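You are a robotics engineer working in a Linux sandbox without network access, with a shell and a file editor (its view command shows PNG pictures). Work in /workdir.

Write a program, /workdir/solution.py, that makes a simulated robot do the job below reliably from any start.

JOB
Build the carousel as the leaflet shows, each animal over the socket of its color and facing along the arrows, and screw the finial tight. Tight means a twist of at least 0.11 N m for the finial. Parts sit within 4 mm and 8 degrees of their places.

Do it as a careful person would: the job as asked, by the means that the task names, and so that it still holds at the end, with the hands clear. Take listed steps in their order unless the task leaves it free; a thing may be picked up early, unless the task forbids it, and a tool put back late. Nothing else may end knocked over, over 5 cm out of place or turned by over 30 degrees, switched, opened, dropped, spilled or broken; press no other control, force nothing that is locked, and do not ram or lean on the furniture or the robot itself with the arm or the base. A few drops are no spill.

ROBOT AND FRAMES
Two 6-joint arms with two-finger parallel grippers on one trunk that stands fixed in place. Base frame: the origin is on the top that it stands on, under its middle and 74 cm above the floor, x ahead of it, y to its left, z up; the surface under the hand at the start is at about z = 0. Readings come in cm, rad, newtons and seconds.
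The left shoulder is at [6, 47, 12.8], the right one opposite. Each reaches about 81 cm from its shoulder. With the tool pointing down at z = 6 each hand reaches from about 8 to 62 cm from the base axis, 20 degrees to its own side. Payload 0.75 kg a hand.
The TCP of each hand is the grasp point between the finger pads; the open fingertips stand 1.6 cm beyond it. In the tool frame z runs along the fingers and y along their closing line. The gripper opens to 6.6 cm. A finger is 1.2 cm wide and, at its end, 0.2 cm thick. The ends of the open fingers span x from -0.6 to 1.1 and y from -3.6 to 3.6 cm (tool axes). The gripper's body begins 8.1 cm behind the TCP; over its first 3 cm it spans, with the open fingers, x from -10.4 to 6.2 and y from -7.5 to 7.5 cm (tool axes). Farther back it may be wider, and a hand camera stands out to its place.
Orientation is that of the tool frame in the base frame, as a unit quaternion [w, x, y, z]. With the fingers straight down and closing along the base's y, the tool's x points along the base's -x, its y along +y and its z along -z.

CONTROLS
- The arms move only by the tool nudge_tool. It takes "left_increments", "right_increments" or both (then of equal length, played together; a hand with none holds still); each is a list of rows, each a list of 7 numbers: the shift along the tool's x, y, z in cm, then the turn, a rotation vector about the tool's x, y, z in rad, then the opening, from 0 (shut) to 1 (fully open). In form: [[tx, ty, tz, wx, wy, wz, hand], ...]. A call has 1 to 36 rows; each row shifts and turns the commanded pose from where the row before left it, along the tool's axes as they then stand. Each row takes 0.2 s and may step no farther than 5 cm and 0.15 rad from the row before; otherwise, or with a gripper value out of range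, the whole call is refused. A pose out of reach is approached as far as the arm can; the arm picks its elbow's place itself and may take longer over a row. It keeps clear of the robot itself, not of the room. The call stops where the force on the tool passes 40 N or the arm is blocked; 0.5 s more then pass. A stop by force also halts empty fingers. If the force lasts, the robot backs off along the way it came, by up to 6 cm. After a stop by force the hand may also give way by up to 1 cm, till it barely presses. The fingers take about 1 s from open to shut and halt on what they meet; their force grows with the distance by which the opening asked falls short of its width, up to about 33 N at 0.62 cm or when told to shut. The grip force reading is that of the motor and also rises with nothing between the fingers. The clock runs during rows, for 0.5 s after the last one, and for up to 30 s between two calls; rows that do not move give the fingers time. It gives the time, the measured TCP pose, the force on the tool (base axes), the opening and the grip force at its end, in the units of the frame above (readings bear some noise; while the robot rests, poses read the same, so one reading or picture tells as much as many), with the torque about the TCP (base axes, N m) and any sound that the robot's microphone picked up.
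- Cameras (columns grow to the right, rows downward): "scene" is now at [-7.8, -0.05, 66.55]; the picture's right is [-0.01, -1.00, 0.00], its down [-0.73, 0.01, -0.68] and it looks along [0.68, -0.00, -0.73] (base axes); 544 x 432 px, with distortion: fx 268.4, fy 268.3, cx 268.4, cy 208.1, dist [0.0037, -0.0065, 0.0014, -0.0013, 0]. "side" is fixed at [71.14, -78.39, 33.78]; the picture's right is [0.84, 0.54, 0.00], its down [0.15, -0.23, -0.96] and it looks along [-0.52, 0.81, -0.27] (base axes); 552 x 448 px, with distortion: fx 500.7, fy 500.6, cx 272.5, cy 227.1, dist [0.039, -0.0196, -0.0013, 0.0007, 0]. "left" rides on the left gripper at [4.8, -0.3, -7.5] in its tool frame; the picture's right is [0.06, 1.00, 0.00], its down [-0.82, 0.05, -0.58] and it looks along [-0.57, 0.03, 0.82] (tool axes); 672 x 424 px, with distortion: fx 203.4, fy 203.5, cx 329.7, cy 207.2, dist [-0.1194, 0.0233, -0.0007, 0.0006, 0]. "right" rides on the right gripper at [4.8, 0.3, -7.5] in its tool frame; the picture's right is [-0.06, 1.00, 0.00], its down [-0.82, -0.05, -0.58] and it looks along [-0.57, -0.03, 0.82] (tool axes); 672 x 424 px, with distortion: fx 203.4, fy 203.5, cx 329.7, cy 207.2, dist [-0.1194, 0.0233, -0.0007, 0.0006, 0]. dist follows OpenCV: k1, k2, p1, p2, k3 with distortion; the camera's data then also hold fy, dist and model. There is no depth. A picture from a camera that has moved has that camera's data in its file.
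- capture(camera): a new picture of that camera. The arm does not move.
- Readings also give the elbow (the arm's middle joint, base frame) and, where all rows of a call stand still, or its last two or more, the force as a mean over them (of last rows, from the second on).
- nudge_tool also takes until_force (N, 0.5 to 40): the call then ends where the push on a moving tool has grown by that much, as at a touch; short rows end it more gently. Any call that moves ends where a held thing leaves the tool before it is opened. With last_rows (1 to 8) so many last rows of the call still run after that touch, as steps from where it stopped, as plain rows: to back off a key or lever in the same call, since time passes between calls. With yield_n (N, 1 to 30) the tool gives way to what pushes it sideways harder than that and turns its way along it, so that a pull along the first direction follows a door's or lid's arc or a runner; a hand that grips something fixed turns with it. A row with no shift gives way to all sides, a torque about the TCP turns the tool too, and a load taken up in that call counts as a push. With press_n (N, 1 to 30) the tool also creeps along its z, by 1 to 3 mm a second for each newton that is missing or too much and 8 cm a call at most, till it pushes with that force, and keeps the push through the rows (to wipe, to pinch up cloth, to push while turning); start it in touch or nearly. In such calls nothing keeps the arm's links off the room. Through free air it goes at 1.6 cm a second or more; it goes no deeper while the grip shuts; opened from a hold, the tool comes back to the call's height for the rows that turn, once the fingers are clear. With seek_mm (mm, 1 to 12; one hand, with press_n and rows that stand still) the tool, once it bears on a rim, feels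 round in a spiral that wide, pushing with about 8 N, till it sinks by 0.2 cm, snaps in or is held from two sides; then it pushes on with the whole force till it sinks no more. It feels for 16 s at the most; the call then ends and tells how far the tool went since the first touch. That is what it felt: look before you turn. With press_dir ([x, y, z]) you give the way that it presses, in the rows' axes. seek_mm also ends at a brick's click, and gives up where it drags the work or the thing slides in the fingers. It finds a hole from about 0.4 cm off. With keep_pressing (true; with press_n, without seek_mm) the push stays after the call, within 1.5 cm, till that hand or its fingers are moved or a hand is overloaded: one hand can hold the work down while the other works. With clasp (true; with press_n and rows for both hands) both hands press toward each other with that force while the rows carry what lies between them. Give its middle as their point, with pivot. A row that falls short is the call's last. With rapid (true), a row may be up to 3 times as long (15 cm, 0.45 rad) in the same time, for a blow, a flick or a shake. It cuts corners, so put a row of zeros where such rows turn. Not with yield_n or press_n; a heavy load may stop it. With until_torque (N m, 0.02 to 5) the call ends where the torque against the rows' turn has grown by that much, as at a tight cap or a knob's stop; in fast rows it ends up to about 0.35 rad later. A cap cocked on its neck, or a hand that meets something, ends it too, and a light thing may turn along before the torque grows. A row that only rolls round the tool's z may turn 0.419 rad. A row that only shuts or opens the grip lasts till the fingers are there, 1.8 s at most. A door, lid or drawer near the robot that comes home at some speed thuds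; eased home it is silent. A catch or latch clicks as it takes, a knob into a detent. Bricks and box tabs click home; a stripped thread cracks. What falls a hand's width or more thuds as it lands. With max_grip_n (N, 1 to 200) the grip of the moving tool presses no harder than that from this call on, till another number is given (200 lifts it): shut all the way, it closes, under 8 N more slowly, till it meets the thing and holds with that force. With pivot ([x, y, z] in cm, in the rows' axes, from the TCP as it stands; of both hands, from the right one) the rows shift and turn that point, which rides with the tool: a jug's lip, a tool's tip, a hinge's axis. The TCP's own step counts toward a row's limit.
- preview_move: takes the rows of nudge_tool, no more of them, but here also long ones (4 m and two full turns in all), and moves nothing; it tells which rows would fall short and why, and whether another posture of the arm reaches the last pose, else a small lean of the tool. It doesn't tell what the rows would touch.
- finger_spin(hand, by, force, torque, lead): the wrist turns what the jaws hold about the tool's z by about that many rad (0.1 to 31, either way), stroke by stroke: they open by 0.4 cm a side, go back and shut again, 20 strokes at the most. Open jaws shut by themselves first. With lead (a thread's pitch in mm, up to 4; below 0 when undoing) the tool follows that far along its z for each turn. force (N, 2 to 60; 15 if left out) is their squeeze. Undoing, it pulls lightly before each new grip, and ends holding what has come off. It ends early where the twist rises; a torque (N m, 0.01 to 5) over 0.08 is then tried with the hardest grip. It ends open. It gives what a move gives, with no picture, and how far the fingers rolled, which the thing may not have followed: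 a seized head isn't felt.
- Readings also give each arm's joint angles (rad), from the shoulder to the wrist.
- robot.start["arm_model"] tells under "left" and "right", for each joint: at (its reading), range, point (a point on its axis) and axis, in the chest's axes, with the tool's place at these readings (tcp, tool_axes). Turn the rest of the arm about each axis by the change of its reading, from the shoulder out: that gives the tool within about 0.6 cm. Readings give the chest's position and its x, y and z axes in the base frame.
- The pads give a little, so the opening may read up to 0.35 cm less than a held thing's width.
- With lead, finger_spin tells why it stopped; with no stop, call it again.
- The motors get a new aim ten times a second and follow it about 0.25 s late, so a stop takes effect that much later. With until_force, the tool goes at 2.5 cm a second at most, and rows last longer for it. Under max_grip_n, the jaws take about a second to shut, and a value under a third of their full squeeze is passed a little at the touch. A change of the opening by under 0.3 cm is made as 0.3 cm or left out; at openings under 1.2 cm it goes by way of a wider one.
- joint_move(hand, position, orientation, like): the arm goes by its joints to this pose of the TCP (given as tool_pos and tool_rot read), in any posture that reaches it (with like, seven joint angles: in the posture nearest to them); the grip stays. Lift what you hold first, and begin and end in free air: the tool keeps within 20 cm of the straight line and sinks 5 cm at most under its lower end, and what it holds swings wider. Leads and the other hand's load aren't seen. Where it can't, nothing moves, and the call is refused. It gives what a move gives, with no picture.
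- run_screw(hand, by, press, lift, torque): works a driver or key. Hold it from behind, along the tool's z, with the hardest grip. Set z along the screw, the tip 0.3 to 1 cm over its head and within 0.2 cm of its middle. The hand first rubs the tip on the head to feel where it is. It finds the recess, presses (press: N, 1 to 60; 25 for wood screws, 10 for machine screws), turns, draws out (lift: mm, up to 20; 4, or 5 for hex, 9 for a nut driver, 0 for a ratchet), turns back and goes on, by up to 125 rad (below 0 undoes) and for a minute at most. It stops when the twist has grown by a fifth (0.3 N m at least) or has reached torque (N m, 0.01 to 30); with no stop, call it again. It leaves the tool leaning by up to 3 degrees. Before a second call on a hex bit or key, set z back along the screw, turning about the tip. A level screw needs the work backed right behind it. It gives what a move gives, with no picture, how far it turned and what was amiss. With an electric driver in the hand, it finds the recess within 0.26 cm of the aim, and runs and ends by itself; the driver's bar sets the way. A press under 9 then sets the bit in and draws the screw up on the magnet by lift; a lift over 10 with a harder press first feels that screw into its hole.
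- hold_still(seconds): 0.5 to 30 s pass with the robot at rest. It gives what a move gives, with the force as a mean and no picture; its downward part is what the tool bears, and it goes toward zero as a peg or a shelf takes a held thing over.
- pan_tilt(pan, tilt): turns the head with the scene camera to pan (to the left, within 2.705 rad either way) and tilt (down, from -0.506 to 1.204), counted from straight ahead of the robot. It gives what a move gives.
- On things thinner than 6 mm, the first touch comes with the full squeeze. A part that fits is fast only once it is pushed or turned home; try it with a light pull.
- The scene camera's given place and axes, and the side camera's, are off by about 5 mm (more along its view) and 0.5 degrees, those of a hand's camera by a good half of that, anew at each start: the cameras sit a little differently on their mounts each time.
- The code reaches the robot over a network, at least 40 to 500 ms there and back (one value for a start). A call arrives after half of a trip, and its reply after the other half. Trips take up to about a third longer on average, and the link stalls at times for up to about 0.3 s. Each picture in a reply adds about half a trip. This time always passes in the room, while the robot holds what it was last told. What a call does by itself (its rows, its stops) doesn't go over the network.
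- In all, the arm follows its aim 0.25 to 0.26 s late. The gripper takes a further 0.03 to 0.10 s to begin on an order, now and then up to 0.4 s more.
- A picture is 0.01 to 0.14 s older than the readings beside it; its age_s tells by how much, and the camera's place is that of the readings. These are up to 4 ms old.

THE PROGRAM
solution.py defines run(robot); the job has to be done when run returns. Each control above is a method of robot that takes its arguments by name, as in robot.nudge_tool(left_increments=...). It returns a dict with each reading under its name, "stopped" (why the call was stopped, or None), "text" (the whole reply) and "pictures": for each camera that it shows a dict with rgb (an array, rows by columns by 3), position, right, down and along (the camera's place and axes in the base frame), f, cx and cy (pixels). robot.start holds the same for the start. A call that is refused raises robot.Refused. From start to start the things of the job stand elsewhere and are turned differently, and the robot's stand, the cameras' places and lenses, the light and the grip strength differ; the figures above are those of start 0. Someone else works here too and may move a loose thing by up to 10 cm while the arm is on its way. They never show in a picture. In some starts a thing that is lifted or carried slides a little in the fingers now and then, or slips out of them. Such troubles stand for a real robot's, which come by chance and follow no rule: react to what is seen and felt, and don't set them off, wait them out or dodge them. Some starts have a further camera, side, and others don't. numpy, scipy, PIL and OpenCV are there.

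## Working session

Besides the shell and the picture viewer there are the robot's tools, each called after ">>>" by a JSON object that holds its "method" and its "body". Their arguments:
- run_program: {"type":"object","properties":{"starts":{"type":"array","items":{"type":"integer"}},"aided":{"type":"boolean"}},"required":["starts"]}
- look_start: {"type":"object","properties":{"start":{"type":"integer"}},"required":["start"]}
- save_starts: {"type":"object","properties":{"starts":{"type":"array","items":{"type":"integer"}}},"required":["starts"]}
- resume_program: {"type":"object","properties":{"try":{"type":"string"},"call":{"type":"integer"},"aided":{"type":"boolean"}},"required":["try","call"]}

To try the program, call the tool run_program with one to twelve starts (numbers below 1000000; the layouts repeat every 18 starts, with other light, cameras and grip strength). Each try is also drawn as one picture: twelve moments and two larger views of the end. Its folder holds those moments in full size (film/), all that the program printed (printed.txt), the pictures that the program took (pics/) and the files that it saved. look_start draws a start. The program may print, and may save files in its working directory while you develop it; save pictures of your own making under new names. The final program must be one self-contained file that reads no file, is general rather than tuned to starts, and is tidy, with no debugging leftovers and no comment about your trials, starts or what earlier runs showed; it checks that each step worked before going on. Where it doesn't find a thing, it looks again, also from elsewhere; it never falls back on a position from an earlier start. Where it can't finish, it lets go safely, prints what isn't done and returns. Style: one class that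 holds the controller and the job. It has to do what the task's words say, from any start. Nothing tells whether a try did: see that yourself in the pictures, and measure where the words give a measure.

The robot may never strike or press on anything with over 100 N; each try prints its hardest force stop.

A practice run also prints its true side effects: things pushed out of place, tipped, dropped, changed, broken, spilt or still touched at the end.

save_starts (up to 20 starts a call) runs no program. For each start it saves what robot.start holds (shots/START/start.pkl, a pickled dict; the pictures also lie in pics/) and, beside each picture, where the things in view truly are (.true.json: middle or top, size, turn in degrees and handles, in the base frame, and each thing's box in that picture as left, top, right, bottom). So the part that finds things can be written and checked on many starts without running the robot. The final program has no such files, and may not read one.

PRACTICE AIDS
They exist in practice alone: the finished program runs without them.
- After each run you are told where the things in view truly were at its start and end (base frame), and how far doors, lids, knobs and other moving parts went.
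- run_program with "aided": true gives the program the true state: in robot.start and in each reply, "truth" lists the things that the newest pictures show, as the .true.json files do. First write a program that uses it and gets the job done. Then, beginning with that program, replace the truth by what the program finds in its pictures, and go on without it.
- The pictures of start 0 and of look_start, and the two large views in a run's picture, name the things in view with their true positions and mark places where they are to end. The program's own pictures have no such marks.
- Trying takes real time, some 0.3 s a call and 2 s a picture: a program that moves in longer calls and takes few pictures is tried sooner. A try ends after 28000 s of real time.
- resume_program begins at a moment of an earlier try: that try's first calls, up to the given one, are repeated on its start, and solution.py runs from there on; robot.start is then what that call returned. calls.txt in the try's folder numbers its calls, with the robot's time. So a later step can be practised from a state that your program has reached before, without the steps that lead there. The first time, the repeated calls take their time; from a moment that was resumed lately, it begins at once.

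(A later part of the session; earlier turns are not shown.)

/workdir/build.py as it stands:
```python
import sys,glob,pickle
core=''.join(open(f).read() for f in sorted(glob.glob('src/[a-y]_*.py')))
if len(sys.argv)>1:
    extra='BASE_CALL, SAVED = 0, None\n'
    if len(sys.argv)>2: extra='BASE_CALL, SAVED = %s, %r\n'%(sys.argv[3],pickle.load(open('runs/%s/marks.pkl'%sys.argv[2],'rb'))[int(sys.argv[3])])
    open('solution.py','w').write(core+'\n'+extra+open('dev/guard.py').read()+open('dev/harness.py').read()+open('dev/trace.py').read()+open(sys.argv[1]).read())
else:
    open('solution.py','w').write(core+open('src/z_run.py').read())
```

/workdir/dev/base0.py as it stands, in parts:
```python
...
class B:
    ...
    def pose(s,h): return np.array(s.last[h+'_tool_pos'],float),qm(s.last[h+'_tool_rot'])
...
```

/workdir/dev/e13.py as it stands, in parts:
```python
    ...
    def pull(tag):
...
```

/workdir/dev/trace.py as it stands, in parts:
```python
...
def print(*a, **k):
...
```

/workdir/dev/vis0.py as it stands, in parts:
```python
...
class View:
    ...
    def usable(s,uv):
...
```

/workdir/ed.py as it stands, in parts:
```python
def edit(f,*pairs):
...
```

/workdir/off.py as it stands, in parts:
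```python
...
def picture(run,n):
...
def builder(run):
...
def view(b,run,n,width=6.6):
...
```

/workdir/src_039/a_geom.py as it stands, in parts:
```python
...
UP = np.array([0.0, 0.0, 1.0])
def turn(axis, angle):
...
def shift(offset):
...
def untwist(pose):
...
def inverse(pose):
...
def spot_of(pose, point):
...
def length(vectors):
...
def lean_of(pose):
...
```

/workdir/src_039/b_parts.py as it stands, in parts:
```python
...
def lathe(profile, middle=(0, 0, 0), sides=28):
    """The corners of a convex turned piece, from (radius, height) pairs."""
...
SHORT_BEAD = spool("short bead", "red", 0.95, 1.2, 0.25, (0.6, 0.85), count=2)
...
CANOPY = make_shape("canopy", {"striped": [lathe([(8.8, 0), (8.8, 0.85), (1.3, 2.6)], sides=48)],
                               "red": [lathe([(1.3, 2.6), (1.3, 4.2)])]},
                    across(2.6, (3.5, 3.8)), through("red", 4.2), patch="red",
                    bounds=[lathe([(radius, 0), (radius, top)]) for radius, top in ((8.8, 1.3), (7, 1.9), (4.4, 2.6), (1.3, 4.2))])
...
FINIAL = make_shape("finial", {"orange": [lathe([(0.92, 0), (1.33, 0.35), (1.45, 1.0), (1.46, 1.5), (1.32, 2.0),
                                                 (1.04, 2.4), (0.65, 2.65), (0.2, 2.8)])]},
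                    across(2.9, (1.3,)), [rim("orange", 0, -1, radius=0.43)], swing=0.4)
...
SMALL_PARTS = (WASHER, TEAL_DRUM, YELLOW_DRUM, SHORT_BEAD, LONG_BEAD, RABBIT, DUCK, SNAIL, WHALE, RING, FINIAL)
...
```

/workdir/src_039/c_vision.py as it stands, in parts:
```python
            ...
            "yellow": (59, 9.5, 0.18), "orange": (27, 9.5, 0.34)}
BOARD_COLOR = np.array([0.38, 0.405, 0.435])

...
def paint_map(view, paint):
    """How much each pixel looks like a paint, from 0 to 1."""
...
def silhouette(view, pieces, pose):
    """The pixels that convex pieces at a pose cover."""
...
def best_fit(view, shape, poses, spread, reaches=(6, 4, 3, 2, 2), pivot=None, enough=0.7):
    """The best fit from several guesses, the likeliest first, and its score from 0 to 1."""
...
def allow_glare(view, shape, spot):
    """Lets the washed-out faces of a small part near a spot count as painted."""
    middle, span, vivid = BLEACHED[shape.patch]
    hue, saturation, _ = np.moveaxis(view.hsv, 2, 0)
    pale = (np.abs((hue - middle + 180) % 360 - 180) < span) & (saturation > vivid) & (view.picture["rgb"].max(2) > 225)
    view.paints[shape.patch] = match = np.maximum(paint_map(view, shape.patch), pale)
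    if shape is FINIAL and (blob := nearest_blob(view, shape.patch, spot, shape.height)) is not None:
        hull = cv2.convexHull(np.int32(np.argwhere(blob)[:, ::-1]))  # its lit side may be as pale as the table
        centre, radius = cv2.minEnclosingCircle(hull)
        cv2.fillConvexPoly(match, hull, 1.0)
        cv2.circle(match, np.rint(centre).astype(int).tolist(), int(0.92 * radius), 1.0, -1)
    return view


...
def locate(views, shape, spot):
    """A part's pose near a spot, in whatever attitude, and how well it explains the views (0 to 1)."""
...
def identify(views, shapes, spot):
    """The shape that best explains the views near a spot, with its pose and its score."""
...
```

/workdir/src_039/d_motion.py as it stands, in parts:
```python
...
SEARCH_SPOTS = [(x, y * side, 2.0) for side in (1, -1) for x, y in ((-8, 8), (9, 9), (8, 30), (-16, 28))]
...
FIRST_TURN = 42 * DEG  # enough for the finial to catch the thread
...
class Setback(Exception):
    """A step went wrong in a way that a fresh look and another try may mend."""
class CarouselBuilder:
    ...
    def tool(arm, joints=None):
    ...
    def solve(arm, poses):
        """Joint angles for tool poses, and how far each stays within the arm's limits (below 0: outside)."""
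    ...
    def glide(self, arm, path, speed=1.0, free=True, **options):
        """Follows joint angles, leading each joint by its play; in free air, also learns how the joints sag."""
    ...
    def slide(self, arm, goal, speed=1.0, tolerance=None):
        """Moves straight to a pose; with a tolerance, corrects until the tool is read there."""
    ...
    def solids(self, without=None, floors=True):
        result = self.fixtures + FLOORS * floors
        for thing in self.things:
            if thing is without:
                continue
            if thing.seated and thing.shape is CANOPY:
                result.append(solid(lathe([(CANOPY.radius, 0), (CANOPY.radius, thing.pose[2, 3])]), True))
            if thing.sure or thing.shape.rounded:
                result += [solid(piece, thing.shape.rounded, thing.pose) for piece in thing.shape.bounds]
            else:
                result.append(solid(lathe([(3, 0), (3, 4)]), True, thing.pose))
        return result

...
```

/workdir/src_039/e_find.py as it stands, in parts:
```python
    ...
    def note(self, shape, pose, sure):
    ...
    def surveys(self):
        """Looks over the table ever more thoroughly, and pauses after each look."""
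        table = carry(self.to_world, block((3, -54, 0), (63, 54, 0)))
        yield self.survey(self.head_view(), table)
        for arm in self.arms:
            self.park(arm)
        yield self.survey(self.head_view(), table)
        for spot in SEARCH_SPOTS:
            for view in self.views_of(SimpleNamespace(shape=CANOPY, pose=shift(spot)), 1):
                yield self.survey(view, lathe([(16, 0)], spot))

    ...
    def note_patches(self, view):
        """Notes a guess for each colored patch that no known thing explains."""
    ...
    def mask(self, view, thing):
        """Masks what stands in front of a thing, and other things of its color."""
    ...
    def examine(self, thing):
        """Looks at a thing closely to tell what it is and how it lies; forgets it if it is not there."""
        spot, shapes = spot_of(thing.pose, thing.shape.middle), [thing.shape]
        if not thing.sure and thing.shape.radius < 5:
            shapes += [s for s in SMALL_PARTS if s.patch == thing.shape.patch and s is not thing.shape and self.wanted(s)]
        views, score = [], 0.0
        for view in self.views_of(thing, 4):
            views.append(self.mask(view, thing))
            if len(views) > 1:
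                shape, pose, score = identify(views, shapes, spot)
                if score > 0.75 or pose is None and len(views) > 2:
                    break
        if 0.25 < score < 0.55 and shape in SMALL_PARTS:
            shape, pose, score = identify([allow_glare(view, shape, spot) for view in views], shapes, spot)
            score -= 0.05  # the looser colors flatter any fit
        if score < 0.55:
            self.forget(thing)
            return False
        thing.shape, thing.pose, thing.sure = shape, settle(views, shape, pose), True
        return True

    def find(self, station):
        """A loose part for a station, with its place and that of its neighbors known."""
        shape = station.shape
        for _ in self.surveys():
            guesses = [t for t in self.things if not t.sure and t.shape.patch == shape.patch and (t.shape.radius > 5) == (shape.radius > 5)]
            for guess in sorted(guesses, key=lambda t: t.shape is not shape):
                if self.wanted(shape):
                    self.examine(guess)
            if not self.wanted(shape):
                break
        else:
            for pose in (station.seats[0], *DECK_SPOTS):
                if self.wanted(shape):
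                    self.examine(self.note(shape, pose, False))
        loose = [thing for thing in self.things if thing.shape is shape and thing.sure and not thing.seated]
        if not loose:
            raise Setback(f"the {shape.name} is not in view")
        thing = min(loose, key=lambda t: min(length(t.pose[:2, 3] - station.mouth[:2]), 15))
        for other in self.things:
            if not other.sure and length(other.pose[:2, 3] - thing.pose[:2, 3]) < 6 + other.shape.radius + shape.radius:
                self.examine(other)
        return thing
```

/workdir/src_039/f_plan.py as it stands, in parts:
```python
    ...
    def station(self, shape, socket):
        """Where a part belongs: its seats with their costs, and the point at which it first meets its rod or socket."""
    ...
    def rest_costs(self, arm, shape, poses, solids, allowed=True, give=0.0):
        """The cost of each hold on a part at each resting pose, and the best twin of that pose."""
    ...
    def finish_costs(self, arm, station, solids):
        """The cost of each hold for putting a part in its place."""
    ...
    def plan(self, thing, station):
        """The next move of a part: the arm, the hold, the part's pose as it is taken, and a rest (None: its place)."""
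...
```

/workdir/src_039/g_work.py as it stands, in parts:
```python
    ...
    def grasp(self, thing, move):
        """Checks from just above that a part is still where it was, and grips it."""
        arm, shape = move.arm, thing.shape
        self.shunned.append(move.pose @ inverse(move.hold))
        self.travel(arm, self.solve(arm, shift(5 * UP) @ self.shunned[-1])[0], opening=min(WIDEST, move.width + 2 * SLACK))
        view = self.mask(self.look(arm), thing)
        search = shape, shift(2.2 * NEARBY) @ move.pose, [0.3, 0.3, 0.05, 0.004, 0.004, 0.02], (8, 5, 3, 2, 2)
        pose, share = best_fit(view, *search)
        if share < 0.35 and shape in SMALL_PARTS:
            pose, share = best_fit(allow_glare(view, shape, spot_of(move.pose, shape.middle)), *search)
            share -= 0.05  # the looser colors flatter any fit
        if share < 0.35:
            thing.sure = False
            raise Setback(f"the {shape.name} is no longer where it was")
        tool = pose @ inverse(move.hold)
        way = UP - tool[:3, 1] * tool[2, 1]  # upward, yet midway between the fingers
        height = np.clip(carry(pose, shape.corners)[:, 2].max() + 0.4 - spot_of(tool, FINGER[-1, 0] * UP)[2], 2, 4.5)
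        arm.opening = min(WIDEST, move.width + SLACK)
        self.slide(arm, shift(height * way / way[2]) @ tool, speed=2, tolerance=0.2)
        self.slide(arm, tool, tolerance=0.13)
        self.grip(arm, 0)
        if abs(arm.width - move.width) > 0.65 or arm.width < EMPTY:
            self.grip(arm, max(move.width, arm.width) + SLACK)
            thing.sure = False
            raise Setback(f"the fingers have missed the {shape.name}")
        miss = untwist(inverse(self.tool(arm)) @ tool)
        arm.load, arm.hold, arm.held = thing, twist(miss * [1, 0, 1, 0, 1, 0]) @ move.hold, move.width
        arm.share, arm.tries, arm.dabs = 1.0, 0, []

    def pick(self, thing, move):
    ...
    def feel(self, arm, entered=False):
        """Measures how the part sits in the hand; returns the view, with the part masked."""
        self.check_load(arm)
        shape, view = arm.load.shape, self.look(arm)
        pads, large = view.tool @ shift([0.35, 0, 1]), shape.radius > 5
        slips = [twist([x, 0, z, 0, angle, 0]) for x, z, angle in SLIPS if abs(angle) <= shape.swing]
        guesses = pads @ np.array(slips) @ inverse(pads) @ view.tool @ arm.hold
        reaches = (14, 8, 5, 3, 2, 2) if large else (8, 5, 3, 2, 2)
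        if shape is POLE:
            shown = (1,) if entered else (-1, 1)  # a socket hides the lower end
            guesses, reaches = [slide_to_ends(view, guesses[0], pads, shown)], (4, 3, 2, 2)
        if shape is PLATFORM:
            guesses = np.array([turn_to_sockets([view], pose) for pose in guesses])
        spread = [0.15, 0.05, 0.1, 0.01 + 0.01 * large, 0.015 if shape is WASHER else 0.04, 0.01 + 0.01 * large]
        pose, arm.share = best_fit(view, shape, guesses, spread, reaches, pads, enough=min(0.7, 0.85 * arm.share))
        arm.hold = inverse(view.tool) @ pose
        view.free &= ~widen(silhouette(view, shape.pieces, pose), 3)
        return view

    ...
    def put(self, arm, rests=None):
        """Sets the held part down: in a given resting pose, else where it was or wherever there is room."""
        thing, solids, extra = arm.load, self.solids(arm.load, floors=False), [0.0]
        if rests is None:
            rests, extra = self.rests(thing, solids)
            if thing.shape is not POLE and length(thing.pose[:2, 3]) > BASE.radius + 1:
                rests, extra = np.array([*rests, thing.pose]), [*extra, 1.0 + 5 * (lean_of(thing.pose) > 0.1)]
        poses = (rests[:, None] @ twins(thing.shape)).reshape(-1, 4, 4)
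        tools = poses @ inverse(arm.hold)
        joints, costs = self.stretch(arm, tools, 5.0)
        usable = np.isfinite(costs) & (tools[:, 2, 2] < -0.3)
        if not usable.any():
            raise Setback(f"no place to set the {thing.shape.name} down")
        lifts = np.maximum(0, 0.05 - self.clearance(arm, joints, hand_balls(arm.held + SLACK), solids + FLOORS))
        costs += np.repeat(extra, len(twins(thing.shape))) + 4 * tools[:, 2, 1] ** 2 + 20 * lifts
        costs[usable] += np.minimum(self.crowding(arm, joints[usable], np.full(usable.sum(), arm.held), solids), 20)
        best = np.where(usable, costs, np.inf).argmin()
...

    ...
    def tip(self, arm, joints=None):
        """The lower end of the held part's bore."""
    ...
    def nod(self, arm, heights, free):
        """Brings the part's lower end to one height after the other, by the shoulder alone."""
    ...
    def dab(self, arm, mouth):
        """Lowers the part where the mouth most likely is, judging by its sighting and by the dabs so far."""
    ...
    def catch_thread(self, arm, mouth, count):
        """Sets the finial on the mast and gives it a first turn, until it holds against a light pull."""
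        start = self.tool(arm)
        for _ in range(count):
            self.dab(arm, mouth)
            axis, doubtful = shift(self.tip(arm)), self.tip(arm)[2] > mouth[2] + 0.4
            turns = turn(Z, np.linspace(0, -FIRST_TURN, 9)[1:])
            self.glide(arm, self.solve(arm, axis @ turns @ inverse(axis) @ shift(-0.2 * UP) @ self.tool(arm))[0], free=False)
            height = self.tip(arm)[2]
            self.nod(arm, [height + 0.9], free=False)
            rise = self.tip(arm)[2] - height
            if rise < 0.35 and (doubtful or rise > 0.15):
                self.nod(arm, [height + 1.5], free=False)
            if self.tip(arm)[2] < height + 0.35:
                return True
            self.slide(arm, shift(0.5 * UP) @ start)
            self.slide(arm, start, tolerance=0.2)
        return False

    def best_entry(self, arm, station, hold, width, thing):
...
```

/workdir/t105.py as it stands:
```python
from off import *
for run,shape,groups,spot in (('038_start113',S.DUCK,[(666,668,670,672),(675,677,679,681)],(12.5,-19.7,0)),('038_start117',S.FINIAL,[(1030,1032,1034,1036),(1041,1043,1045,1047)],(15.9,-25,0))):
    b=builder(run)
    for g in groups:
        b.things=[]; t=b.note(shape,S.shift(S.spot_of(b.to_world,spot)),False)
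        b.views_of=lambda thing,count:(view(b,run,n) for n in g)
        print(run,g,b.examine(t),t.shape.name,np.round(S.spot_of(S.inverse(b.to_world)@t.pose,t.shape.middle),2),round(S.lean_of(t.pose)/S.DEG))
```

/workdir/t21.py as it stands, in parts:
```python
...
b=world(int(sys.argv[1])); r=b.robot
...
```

View /workdir/v/a.png

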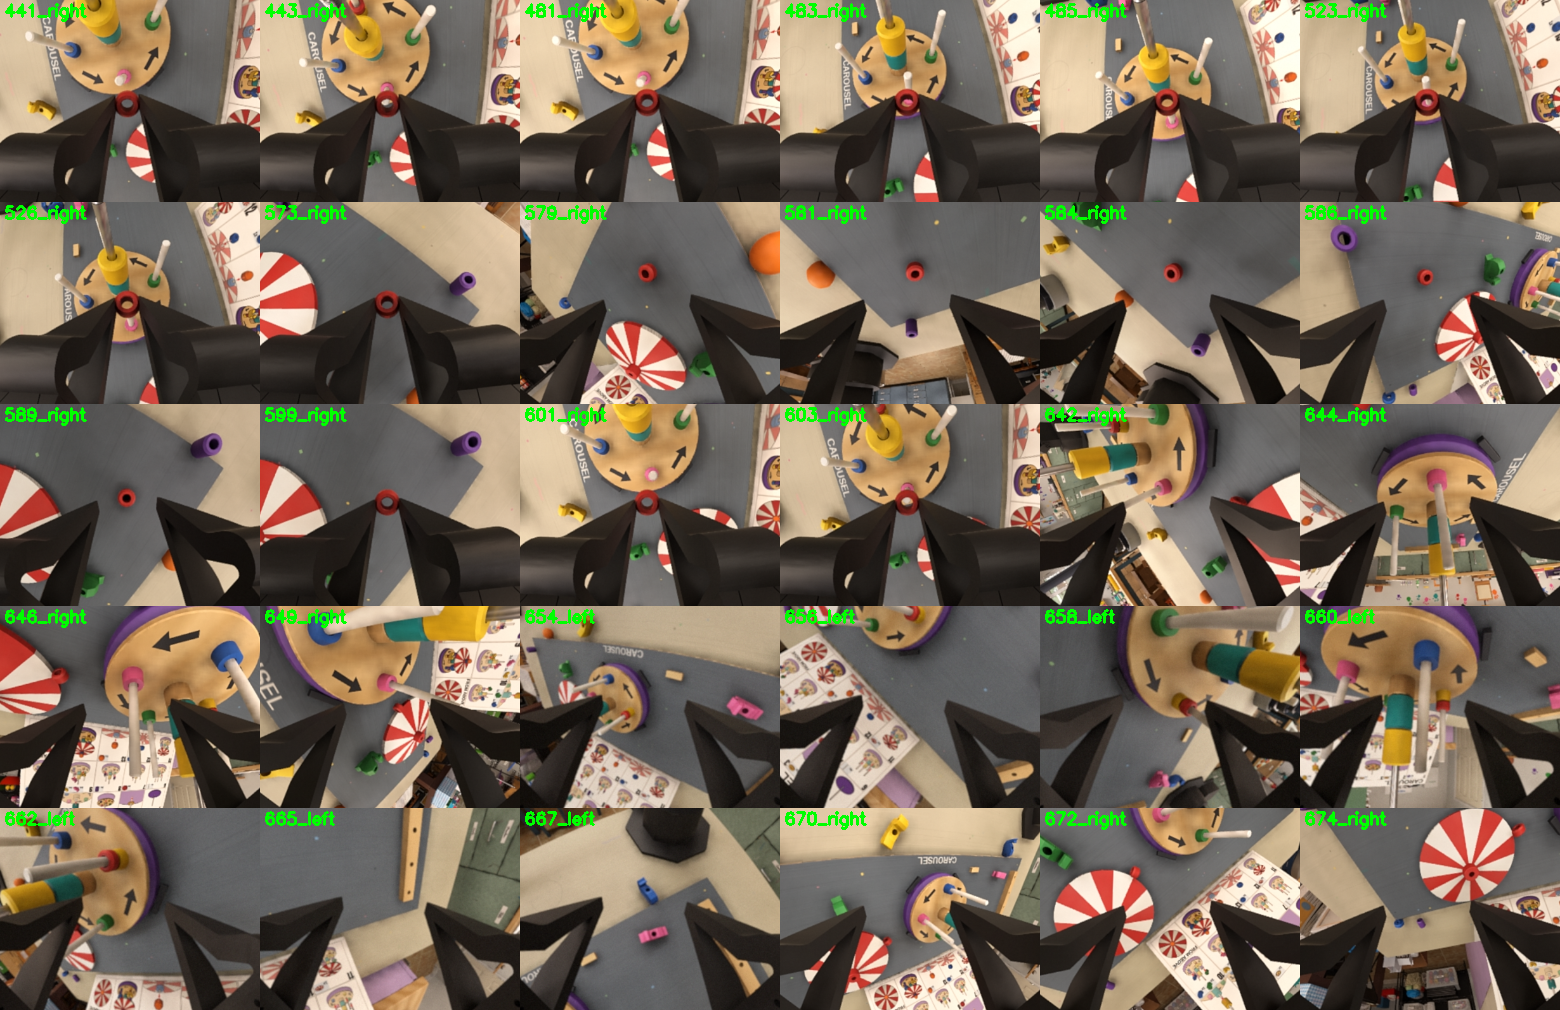

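View /workdir/v/b.png

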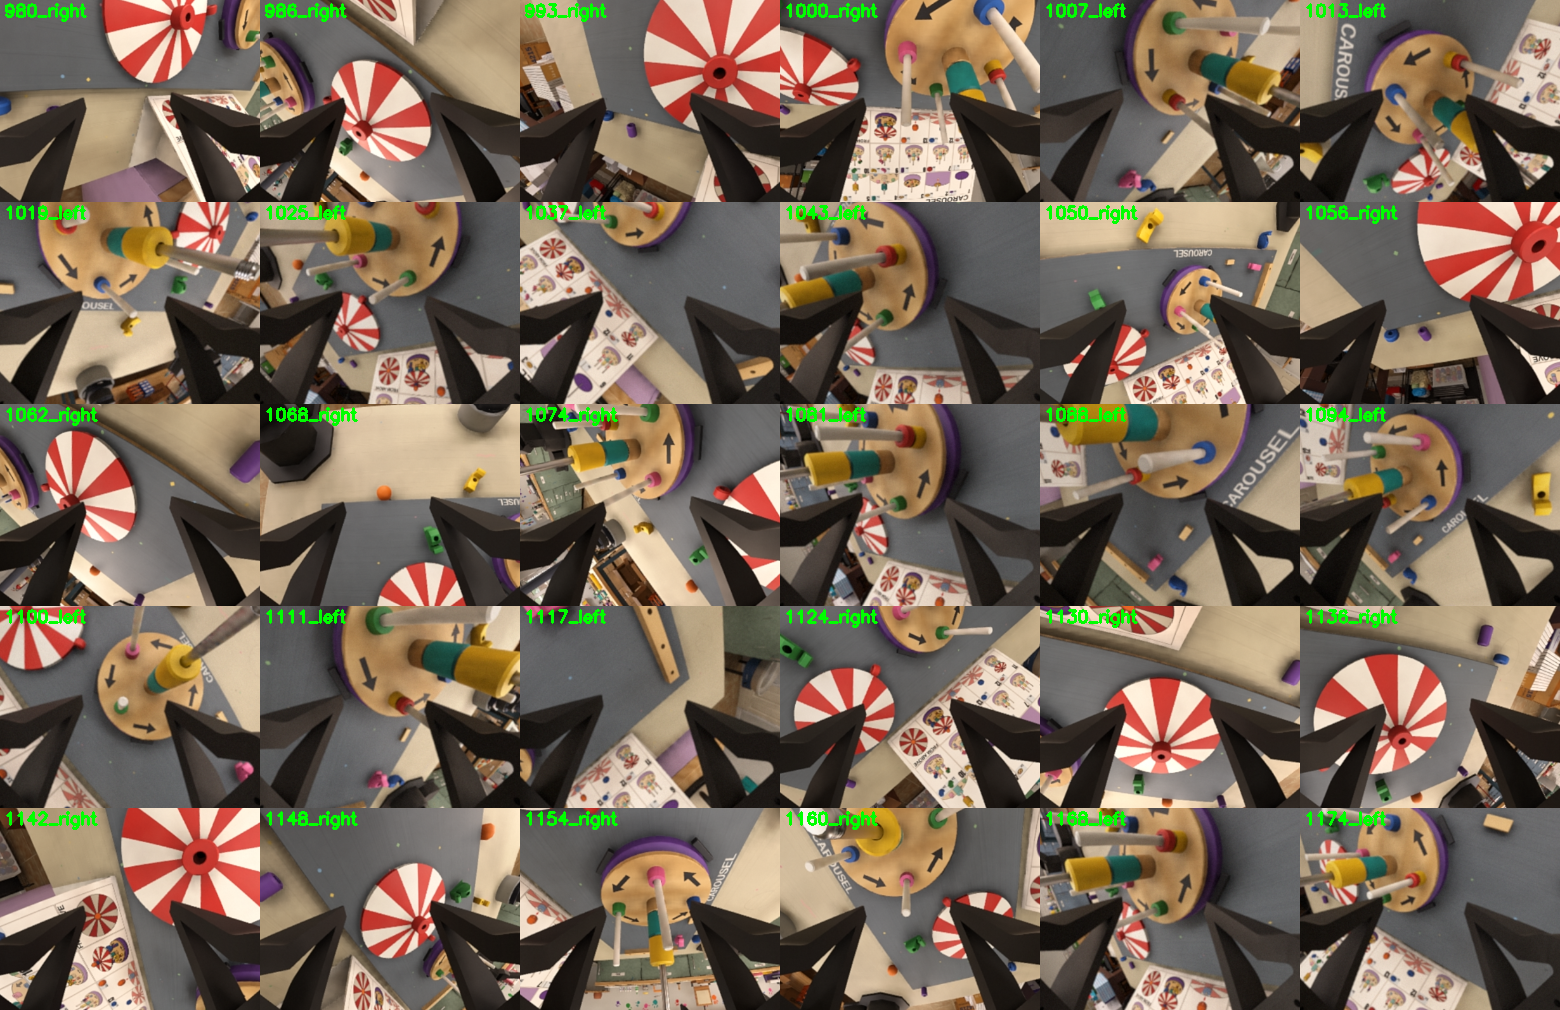

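View /workdir/v/c.png

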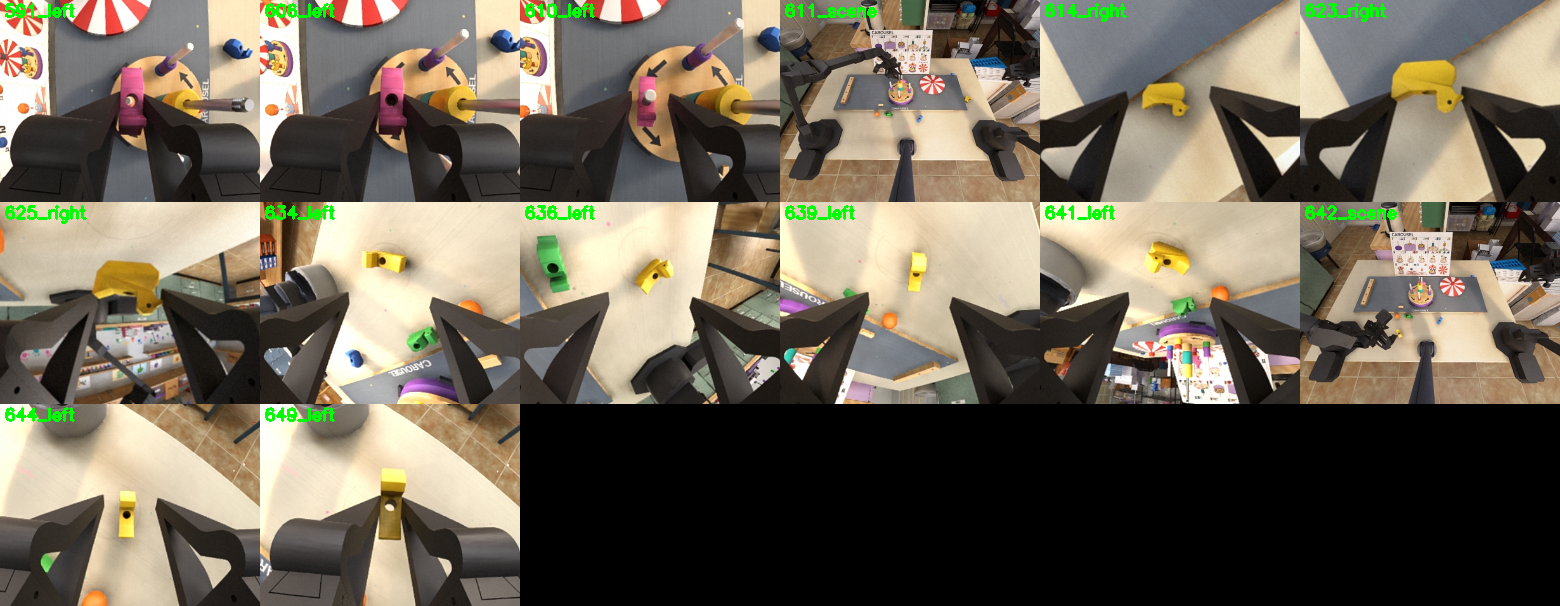

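```bash
cd /workdir; cat > t106.py <<'E'
from off import *
run='039_start113'; b=builder(run); arm=b.arms[0]
b.things=[]; t=b.note(S.DUCK,S.shift(S.spot_of(b.to_world,(9,15.5,0))),False)
b.views_of=lambda thing,count:(view(b,run,n) for n in (634,636,639,641))
print(b.examine(t),np.round(S.spot_of(S.inverse(b.to_world)@t.pose,t.shape.middle),2),round(S.lean_of(t.pose)/S.DEG))
v=view(b,run,649,1.5); print('tool z',np.round(v.tool[:3,2],2),np.round(v.tool[:3,3]-t.pose[:3,3],2))
arm.load=t; arm.hold=h0=S.inverse(v.tool)@S.shift(5*S.UP)@t.pose; arm.share=1; arm.width=arm.held=1.5; b.look=lambda a:view(b,run,649,1.5)
for k in range(2):
    b.feel(arm); print('share',arm.share,np.round(S.untwist(arm.hold@S.inverse(h0)),2))
im=v.picture['rgb'][...,::-1].copy()
for m,c in((S.paint_map(v,'yellow')>.5,(255,0,0)),(S.silhouette(v,t.shape.pieces,v.tool@arm.hold),(0,160,0))): cv2.drawContours(im,cv2.findContours(np.uint8(m),cv2.RETR_LIST,1)[0],-1,c,1)
cv2.imwrite('v/a.png',im[60:300,200:460])
E
cat > t107.py <<'E'
from off import *
run='039_start8108'; b=builder(run); B=S.inverse(b.to_world); P=lambda t:(t.shape.name,np.round(S.spot_of(B@t.pose,t.shape.middle),1).tolist(),t.sure)
print(S.CANOPY.radius,S.CANOPY.middle,S.CANOPY.patch,list(S.CANOPY.coats),S.SHORT_BEAD.radius)
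c=b.note(S.CANOPY,S.shift(S.spot_of(b.to_world,(43.5,-17.5,1.2))),False)
b.views_of=lambda thing,count:(view(b,run,n) for n in (674,672,980,986)); print(b.examine(c),P(c))
for n in (670,672,674,646,649,1074,1124,1160):
    b.things=[c]; v=view(b,run,n); v.free&=S.silhouette(v,[S.lathe([(5,0)],S.spot_of(b.to_world,(39.6,-8.6,2)))],np.eye(4)); b.note_patches(v); print(n,[P(t) for t in b.things[1:] if t.shape is S.SHORT_BEAD])
for g in ((646,649,672,674),(672,674,670,646),(1074,1124,1160,1000)):
    b.things=[c]; t=b.note(S.SHORT_BEAD,S.shift(S.spot_of(b.to_world,(39.6,-8.6,1.2))),False)
    V=[b.mask(view(b,run,n),t) for n in g]; print(g,S.locate(V,S.SHORT_BEAD,S.spot_of(t.pose,t.shape.middle))[1])
E
timeout 80 python3 t106.py & timeout 80 python3 t107.py; wait; sed -n '/    def plan/,$p' src/f_plan.py; grep -n "^SLIPS\|^FIRST_TURN" -A2 src/*.py; grep -n "shunned" src/*.py
```

```text
8.800000000000002 [0.  0.  2.1] red ['striped', 'red'] 0.9500000000000001
True ('canopy', [45.1, -17.9, 3.3], True)
670 [('short bead', [41.1, -8.4, 1.8], False)]
672 [('short bead', [41.2, -8.7, 1.8], False)]
674 [('short bead', [41.0, -8.8, 1.8], False)]
646 [('short bead', [40.8, -8.3, 1.8], False)]
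649 []
1074 [('short bead', [41.0, -8.9, 1.8], False)]
1124 [('short bead', [41.2, -8.7, 1.8], False)]
1160 []
(646, 649, 672, 674) 0.7377837380939083
(672, 674, 670, 646) 0.7486249982323872
(1074, 1124, 1160, 1000) 0.6889584106200042
True [ 9.44 16.35  1.75] 0
tool z [-0.51 -0.34 -0.79] [0.67 0.59 7.8 ]
share 0.6794444424015231 [ 1.24  0.1   0.29  0.   -1.14 -0.  ]
share 0.6852192728155384 [ 1.24  0.11  0.29  0.01 -1.14 -0.  ]
    def plan(self, thing, station):
        """The next move of a part: the arm, the hold, the part's pose as it is taken, and a rest (None: its place)."""
        shape, solids = thing.shape, self.solids(thing, floors=False)
        picks, turned = map(np.array, zip(*(self.rest_costs(arm, shape, thing.pose[None], solids, give=0.5) for arm in self.arms)))
        picks, finish = picks[:, 0], np.array([self.finish_costs(arm, station, solids) for arm in self.arms])
        onward, rests, table = np.full(picks.shape, np.inf), [], None
        if (picks + finish).min() > REGRASP:
            rests, extra = self.rests(thing, solids)
        if len(rests):
            allowed = (holds_of(shape.name).costs < 0.2) | np.isfinite(picks).any(0) | np.isfinite(finish).any(0)
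            allowed |= not shape.rounded and lean_of(thing.pose) > 0.5
            table = np.array([self.rest_costs(arm, shape, rests, solids, allowed)[0] for arm in self.arms])
            value = REGRASP + extra + (table + finish[:, None]).min((0, 2))
            value = np.minimum(value, REGRASP + extra + (table + (table + value[:, None]).min(1, keepdims=True)).min((0, 2)))
            table = table + value[:, None]
            onward = table.min(1)
        totals = picks + np.minimum(finish, onward)
        side, hold = np.unravel_index(totals.argmin(), totals.shape)
        if np.isinf(totals[side, hold]):
            raise Setback(f"no way to take the {shape.name} to its place")
        return SimpleNamespace(arm=self.arms[side], hold=holds_of(shape.name).poses[hold], width=holds_of(shape.name).widths[hold],
                               pose=thing.pose @ twins(shape)[turned[side, 0, hold]], cost=totals[side, hold],
                               rest=None if finish[side, hold] <= onward[side, hold] else rests[table[side, :, hold].argmin()])


src/d_motion.py:20:SLIPS = ((0, 0, 0), (0, 0, 0.15), (0, 0, -0.15), (0.35, 0.35, 0), (-0.35, 0.35, 0),
src/d_motion.py-21-         *((0, 0, angle * side) for angle in (0.35, 0.6, 0.85, 1.15) for side in (1, -1)))
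src/d_motion.py-22-SEARCH_SPOTS = [(x, y * side, 2.0) for side in (1, -1) for x, y in ((-8, 8), (9, 9), (8, 30), (-16, 28))]
--
src/d_motion.py:25:FIRST_TURN = 42 * DEG  # enough for the finial to catch the thread
src/d_motion.py-26-TWIST = 0.14  # N m at which the finial counts as tight, with a margin over the 0.11 asked for
src/d_motion.py-27-NEARBY = np.r_[np.zeros((1, 3)), lathe([(0.1, 0)], sides=6)]
src/d_motion.py:52:        self.shunned = []  # tool poses in which taking a part has failed
src/f_plan.py:52:        for failed in self.shunned:
src/g_work.py:6:        self.shunned.append(move.pose @ inverse(move.hold))
src/g_work.py:7:        self.travel(arm, self.solve(arm, shift(5 * UP) @ self.shunned[-1])[0], opening=min(WIDEST, move.width + 2 * SLACK))
src/g_work.py:36:        self.shunned.pop()
```

View /workdir/v/a.png

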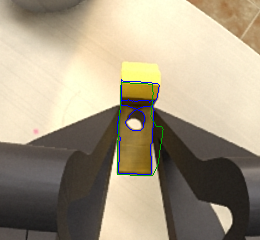

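```bash
cd /workdir; sed -n 36,56p src/d_motion.py; cat > p.py <<'E'
from ed import edit
edit('src/c_vision.py',('''    """Lets the washed-out faces of a small part near a spot count as painted."""
''','''    """A copy of a view in which the washed-out faces of a small part near a spot count as painted."""
    view = SimpleNamespace(**{**vars(view), "paints": dict(view.paints)})
'''))
edit('src/e_find.py',("""        if 0.25 < score < 0.55 and shape in SMALL_PARTS:
            shape, pose, score = identify([allow_glare(view, shape, spot) for view in views], shapes, spot)
            score -= 0.05  # the looser colors flatter any fit
        if score < 0.55:
""","""        if 0.25 < score < 0.55 and shape in SMALL_PARTS:
            views = [allow_glare(view, shape, spot) for view in views]
            shape, pose, score = identify(views, shapes, spot)
            score -= FLATTERY
        if score < 0.55 or self.mounted(shape, pose):
"""),
("""    def find(self, station):
""","""    def mounted(self, shape, pose):
        \"\"\"Whether a part found in a pose is one that is known to sit there already.\"\"\"
        ways = [spot_of(t.pose, shape.middle) - spot_of(pose, shape.middle) for t in self.things if t.seated and t.shape is shape]
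        return any(length(way) < 3 and abs(way[2]) < 0.6 for way in ways)

    def find(self, station):
"""),
("""        for spot in SEARCH_SPOTS:
""","""        for thing in self.things:
            if not thing.sure and thing.shape.radius > 5:  # a rough outline may cover a small part beside it
                self.examine(thing)
        for spot in SEARCH_SPOTS:
"""))
edit('src/g_work.py',("""            share -= 0.05  # the looser colors flatter any fit
""","""            share -= FLATTERY
"""),
("""        arm.share, arm.tries, arm.dabs = 1.0, 0, []
""","""        arm.first_hold, arm.share, arm.tries, arm.dabs = arm.hold, 1.0, 0, []
"""),
("""        pose, arm.share = best_fit(view, shape, guesses, spread, reaches, pads, enough=min(0.7, 0.85 * arm.share))
""","""        search = shape, guesses, spread, reaches, pads, min(0.7, 0.85 * arm.share)
        pose, arm.share = best_fit(view, *search)
        if shape in SMALL_PARTS and shape is not FINIAL and length(untwist(inverse(guesses[0]) @ pose)[3:]) > 0.25:
            other, share = best_fit(allow_glare(view, shape, pose[:3, 3]), *search)  # glare may feign a swing
            if share - FLATTERY > arm.share:
                pose, arm.share = other, share
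"""),
("""        thing, solids, extra = arm.load, self.solids(arm.load, floors=False), [0.0]
        if rests is None:
""","""        thing, solids, extra, anywhere = arm.load, self.solids(arm.load, floors=False), [0.0], rests is None
        if anywhere:
"""),
("""        if not usable.any():
            raise Setback(f"no place""","""        if not usable.any():
            if anywhere:
                arm.hold, arm.share = arm.first_hold, 1.0  # so odd a hold is more likely a wrong measurement
            raise Setback(f"no place"""),
('''        """Sets the finial on the mast and gives it a first turn, until it holds against a light pull."""
        start = self.tool(arm)
        for _ in range(count):
            self.dab(arm, mouth)
            axis, doubtful = shift(self.tip(arm)), self.tip(arm)[2] > mouth[2] + 0.4
            turns = turn(Z, np.linspace(0, -FIRST_TURN, 9)[1:])
            self.glide(arm, self.solve(arm, axis @ turns @ inverse(axis) @ shift(-0.2 * UP) @ self.tool(arm))[0], free=False)
            height = self.tip(arm)[2]
            self.nod(arm, [height + 0.9], free=False)
            rise = self.tip(arm)[2] - height
            if rise < 0.35 and (doubtful or rise > 0.15):
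                self.nod(arm, [height + 1.5], free=False)
            if self.tip(arm)[2] < height + 0.35:
                return True
            self.slide(arm, shift(0.5 * UP) @ start)
            self.slide(arm, start, tolerance=0.2)
        return False
''','''        """Sets the finial on the mast and gives it a first turn, until it holds against a light pull or stalls the hand."""
        start = self.tool(arm)
        for _ in range(count):
            self.dab(arm, mouth)
            try:
                if self.first_turn(arm, doubtful=self.tip(arm)[2] > mouth[2] + 0.4):
                    return True
                self.slide(arm, shift(0.5 * UP) @ start)
            except Setback:
                return True
            self.slide(arm, start, tolerance=0.2)
        return False

    def first_turn(self, arm, doubtful):
        """Turns the finial a little on the mast; tells whether it then holds against a light pull."""
        axis, turns = shift(self.tip(arm)), turn(Z, np.linspace(0, -FIRST_TURN, 9)[1:])
        self.glide(arm, self.solve(arm, axis @ turns @ inverse(axis) @ shift(-0.2 * UP) @ self.tool(arm))[0], free=False)
        height = self.tip(arm)[2]
        self.nod(arm, [height + 0.9], free=False)
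        rise = self.tip(arm)[2] - height
        if rise < 0.35 and (doubtful or rise > 0.15):
            self.nod(arm, [height + 1.5], free=False)
        return self.tip(arm)[2] < height + 0.35
'''))
edit('src/c_vision.py',("BOARD_COLOR = ","FLATTERY = 0.05  # how much those looser colors raise the score of any fit\nBOARD_COLOR = "))
E
python3 p.py; grep -n "hold=None\|hold=" src/d_motion.py; grep -n "^def make_view" -A8 src/c_vision.py; grep -h "first turn\|catch\|nod" runs/03[3-6]*/trace.txt | tail -12; grep -n "catch_thread" dev/trace.py
```

```text
class CarouselBuilder:
    """Holds the arms' controller, what is known of the scene, and the job."""

    def __init__(self, robot):
        self.robot = robot
        self.arms = [SimpleNamespace(name=name, side=side, shoulder=shift([6, 47 * side, 12.8]), base=None,
                                     offsets=np.zeros(6), mount=CAMERA_MOUNT[name], gain=np.ones(3), opening=WIDEST,
                                     sag=SAG, mast=MAST_TOP * UP, load=None, parked=False, adrift=True)
                     for name, side in (("left", 1), ("right", -1))]
        self.read(robot.start)
        for arm in self.arms:
            arm.base, arm.command = arm.shoulder, arm.reading
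        self.fixtures, self.things = [], []
        self.head_gain, self.to_world = np.ones(3), np.eye(4)
        self.shunned = []  # tool poses in which taking a part has failed
        self.tight = False

    # ---- moving the arms

25:def make_view(picture, pose, gain):
26-    """A white-balanced picture with its camera's pose; `free` marks the pixels that nothing hides."""
27-    rgb = picture["rgb"] / np.float32(255)
28-    rgb *= np.float32(gain) + rgb ** 3 * np.float32(gain.mean() - gain)  # highlights carry less of the cast
29-    return SimpleNamespace(rgb=rgb, hsv=cv2.cvtColor(cv2.GaussianBlur(rgb, (0, 0), 0.6), cv2.COLOR_RGB2HSV),
30-                           picture=picture, pose=pose, free=np.ones(rgb.shape[:2], bool), paints={},
31-                           focal=np.array([picture["f"], picture.get("fy", picture["f"])]),
32-                           middle=np.array([picture["cx"], picture["cy"]]),
33-                           lens=np.array(picture.get("dist", np.zeros(5)), float))
33:for _n in ('enter', 'catch_thread'):
```

```bash
cd /workdir; python3 build.py dev/e20.py; cat >> t107.py <<'E'
b.things=[c]; t=b.note(S.SHORT_BEAD,S.shift(S.spot_of(b.to_world,(41,-8.6,1.2))),False)
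b.views_of=lambda thing,count:(view(b,run,n) for n in (672,674,670,646)); print(b.examine(t),P(t),S.lean_of(t.pose)/S.DEG)
pl=b.note(S.PLATFORM,S.shift([0,0,3.8]),True); pl.seated=True
for a in b.arms: a.parked=True
try:
    st=b.station(S.SHORT_BEAD,'pink'); m=b.plan(t,st); print('plan',m.arm.name,m.cost,m.rest is None)
except Exception as e: print('ERR',repr(e))
t.seated=True; u=b.note(S.SHORT_BEAD,t.pose,False); print('dup',b.examine(u),len(b.things))
E
(timeout 100 python3 t21.py 0 | tail -4) > o1.txt 2>&1 & timeout 80 python3 t106.py; timeout 80 python3 t107.py | tail -4; timeout 60 python3 t105.py; wait; cat o1.txt
```

```text
8.800000000000002 [0.  0.  2.1] red ['striped', 'red'] 0.9500000000000001
Setback: the finial is not tight on the ring
Setback: the finial is not tight on the ring
Not done: screwing the finial tight
2247 3875.1000000000004
Traceback (most recent call last):
  File "/workdir/t106.py", line 5, in <module>
    print(b.examine(t),np.round(S.spot_of(S.inverse(b.to_world)@t.pose,t.shape.middle),2),round(S.lean_of(t.pose)/S.DEG))
          ~~~~~~~~~^^^
  File "/workdir/solution.py", line 2059, in g
    if after: after(b, r, x, *a, **k)
              ~~~~~^^^^^^^^^^^^^^^^^^
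  File "/workdir/solution.py", line 2079, in <lambda>
    _wrap('examine', lambda b, r, x, t: log(' examine', _c(b), x, '->', t.shape.name if r else None, _f(t.pose[:3, 3]), 'lean %.0f' % (lean_of(t.pose) / DEG)), lambda b, t: t.shape.name)
                                                        ~~^^^
  File "/workdir/solution.py", line 2064, in <lambda>
    _c = lambda b: BASE_CALL + len(b.robot.log)
                                   ^^^^^^^^^^^
AttributeError: 'R' object has no attribute 'log'
Traceback (most recent call last):
  File "/workdir/t107.py", line 5, in <module>
    b.views_of=lambda thing,count:(view(b,run,n) for n in (674,672,980,986)); print(b.examine(c),P(c))
                                                                                    ~~~~~~~~~^^^
  File "/workdir/solution.py", line 2059, in g
    if after: after(b, r, x, *a, **k)
              ~~~~~^^^^^^^^^^^^^^^^^^
  File "/workdir/solution.py", line 2079, in <lambda>
    _wrap('examine', lambda b, r, x, t: log(' examine', _c(b), x, '->', t.shape.name if r else None, _f(t.pose[:3, 3]), 'lean %.0f' % (lean_of(t.pose) / DEG)), lambda b, t: t.shape.name)
                                                        ~~^^^
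  File "/workdir/solution.py", line 2064, in <lambda>
    _c = lambda b: BASE_CALL + len(b.robot.log)
                                   ^^^^^^^^^^^
AttributeError: 'R' object has no attribute 'log'
Traceback (most recent call last):
  File "/workdir/t105.py", line 7, in <module>
    print(run,g,b.examine(t),t.shape.name,np.round(S.spot_of(S.inverse(b.to_world)@t.pose,t.shape.middle),2),round(S.lean_of(t.pose)/S.DEG))
                ~~~~~~~~~^^^
  File "/workdir/solution.py", line 2059, in g
    if after: after(b, r, x, *a, **k)
              ~~~~~^^^^^^^^^^^^^^^^^^
  File "/workdir/solution.py", line 2079, in <lambda>
    _wrap('examine', lambda b, r, x, t: log(' examine', _c(b), x, '->', t.shape.name if r else None, _f(t.pose[:3, 3]), 'lean %.0f' % (lean_of(t.pose) / DEG)), lambda b, t: t.shape.name)
                                                        ~~^^^
  File "/workdir/solution.py", line 2064, in <lambda>
    _c = lambda b: BASE_CALL + len(b.robot.log)
                                   ^^^^^^^^^^^
AttributeError: 'R' object has no attribute 'log'
```

```bash
cd /workdir; python3 build.py; (timeout 80 python3 t107.py | tail -4) > o1.txt 2>&1 & sleep 1; timeout 80 python3 t106.py; timeout 60 python3 t105.py; wait; cat o1.txt; python3 -m pyflakes solution.py 2>&1 | head -5
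```

```text
True [ 9.44 16.35  1.75] 0
tool z [-0.51 -0.34 -0.79] [0.67 0.59 7.8 ]
share 0.8187336658237714 [ 0.11  0.1  -0.16  0.   -0.    0.01]
share 0.8301036673678112 [ 0.12  0.1  -0.18  0.   -0.01  0.01]
038_start113 (666, 668, 670, 672) True duck [ 12.93 -19.07   1.83] 0
038_start113 (675, 677, 679, 681) True duck [ 12.95 -19.12   1.87] 0
038_start117 (1030, 1032, 1034, 1036) True finial [ 15.74 -24.96   1.19] 80
038_start117 (1041, 1043, 1045, 1047) True finial [ 15.95 -25.06   1.45] 0
(1074, 1124, 1160, 1000) 0.6889584106200042
True ('short bead', [41.3, -8.8, 1.7], True) 89.99941833523147
ERR Setback('no way to take the short bead to its place')
dup False 3
python3.13: No module named pyflakes
```

```bash
cd /workdir; sed -n '/    def crowding/,/    def lowering_costs/p' src/f_plan.py; grep -n "^CANOPY\b" -A4 src/b_parts.py; cat >> t107.py <<'E'
t.seated=False; b.things=[c,t,pl]; solids=b.solids(t,floors=False)
print('axis',np.round(t.pose[:3,2],2),'away',np.round(t.pose[:2,3]-c.pose[:2,3],2))
for give in (0.5,0.8,1.2): print(give,[np.round(np.sort(b.rest_costs(a,t.shape,t.pose[None],solids,give=give)[0][0])[:3],1) for a in b.arms])
print([np.round(np.sort(b.finish_costs(a,st,solids))[:3],1) for a in b.arms], st.seats[0][:3,3])
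E
timeout 80 python3 t107.py | tail -5
```

```text
    def crowding(self, arm, joints, widths, solids, give=0.0):
        """What it costs to have the hand at joint angles, opened round a width, so near the floor and the solids.

        At a high cost, the hand may come nearer by `give` than it should.
        """
        costs = np.zeros(len(joints))
        for width in np.unique(widths):
            balls = hand_balls(min(width + SLACK, WIDEST))
            needed = np.r_[0.1 + 0.04 * (1.6 - balls[:, 2]), np.ones(6)]
            for bodies, weight, scale in ((FLOORS, 1.0, 0.15), (solids, 3.0, 0.4)):
                chosen = np.flatnonzero((widths == width) & np.isfinite(costs))
                spare = (self.gaps(arm, joints[chosen], balls, bodies, 6.0) - needed).min(1)
                costs[chosen] += np.where(spare < -give, np.inf, weight * np.exp(-np.maximum(spare, 0) / scale) + (10 - 40 * spare) * (spare < 0))
        return costs

    def rest_costs(self, arm, shape, poses, solids, allowed=True, give=0.0):
        """The cost of each hold on a part at each resting pose, and the best twin of that pose."""
        holds, turned = holds_of(shape.name), poses[:, None] @ twins(shape)
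        upward = np.einsum("ptj,hkj->pthk", turned[..., 2, :3], holds.poses[:, 1:3, :3])
        costs = np.full(upward.shape[:3], np.inf)
        chosen = np.nonzero((np.abs(upward[..., 0]) < 0.5) & (upward[..., 1] < -0.5) & allowed)
        tools = turned[chosen[:2]] @ inverse(holds.poses)[chosen[2]]
        joints, strain = self.stretch(arm, tools, 5.0)
        for failed in self.shunned:
            strain += 2.0 * (length(tools[:, :3, 3] - failed[:3, 3]) < 2) * (np.sum(tools[:, :3, :3] * failed[:3, :3], (1, 2)) > 2.85)
        usable = np.isfinite(strain)
        strain[usable] += self.crowding(arm, joints[usable], holds.widths[chosen[2]][usable], solids, give)
        costs[chosen] = strain + holds.costs[chosen[2]] + 4 * upward[chosen][:, 0] ** 2
        return costs.min(1), costs.argmin(1)

    def lowering_costs(self, arm, station, entries, widths, solids):
104:CANOPY = make_shape("canopy", {"striped": [lathe([(8.8, 0), (8.8, 0.85), (1.3, 2.6)], sides=48)],
105-                               "red": [lathe([(1.3, 2.6), (1.3, 4.2)])]},
106-                    across(2.6, (3.5, 3.8)), through("red", 4.2), patch="red",
107-                    bounds=[lathe([(radius, 0), (radius, top)]) for radius, top in ((8.8, 1.3), (7, 1.9), (4.4, 2.6), (1.3, 4.2))])
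108-RING = spool("crown ring", "blue", 1.4, 1.2, 0.2, (0.6, 0.85))
axis [-0.86 -0.5   0.  ] away [-3.22  9.43]
0.5 [array([inf, inf, inf]), array([inf, inf, inf])]
0.8 [array([inf, inf, inf]), array([42.2, 42.4, 45.2])]
1.2 [array([inf, inf, inf]), array([42.2, 42.4, 45.2])]
[array([1. , 1.2, 1.3]), array([1.3, 1.4, 1.4])] [3.55147572e-16 5.80000000e+00 6.00000000e+00]
```

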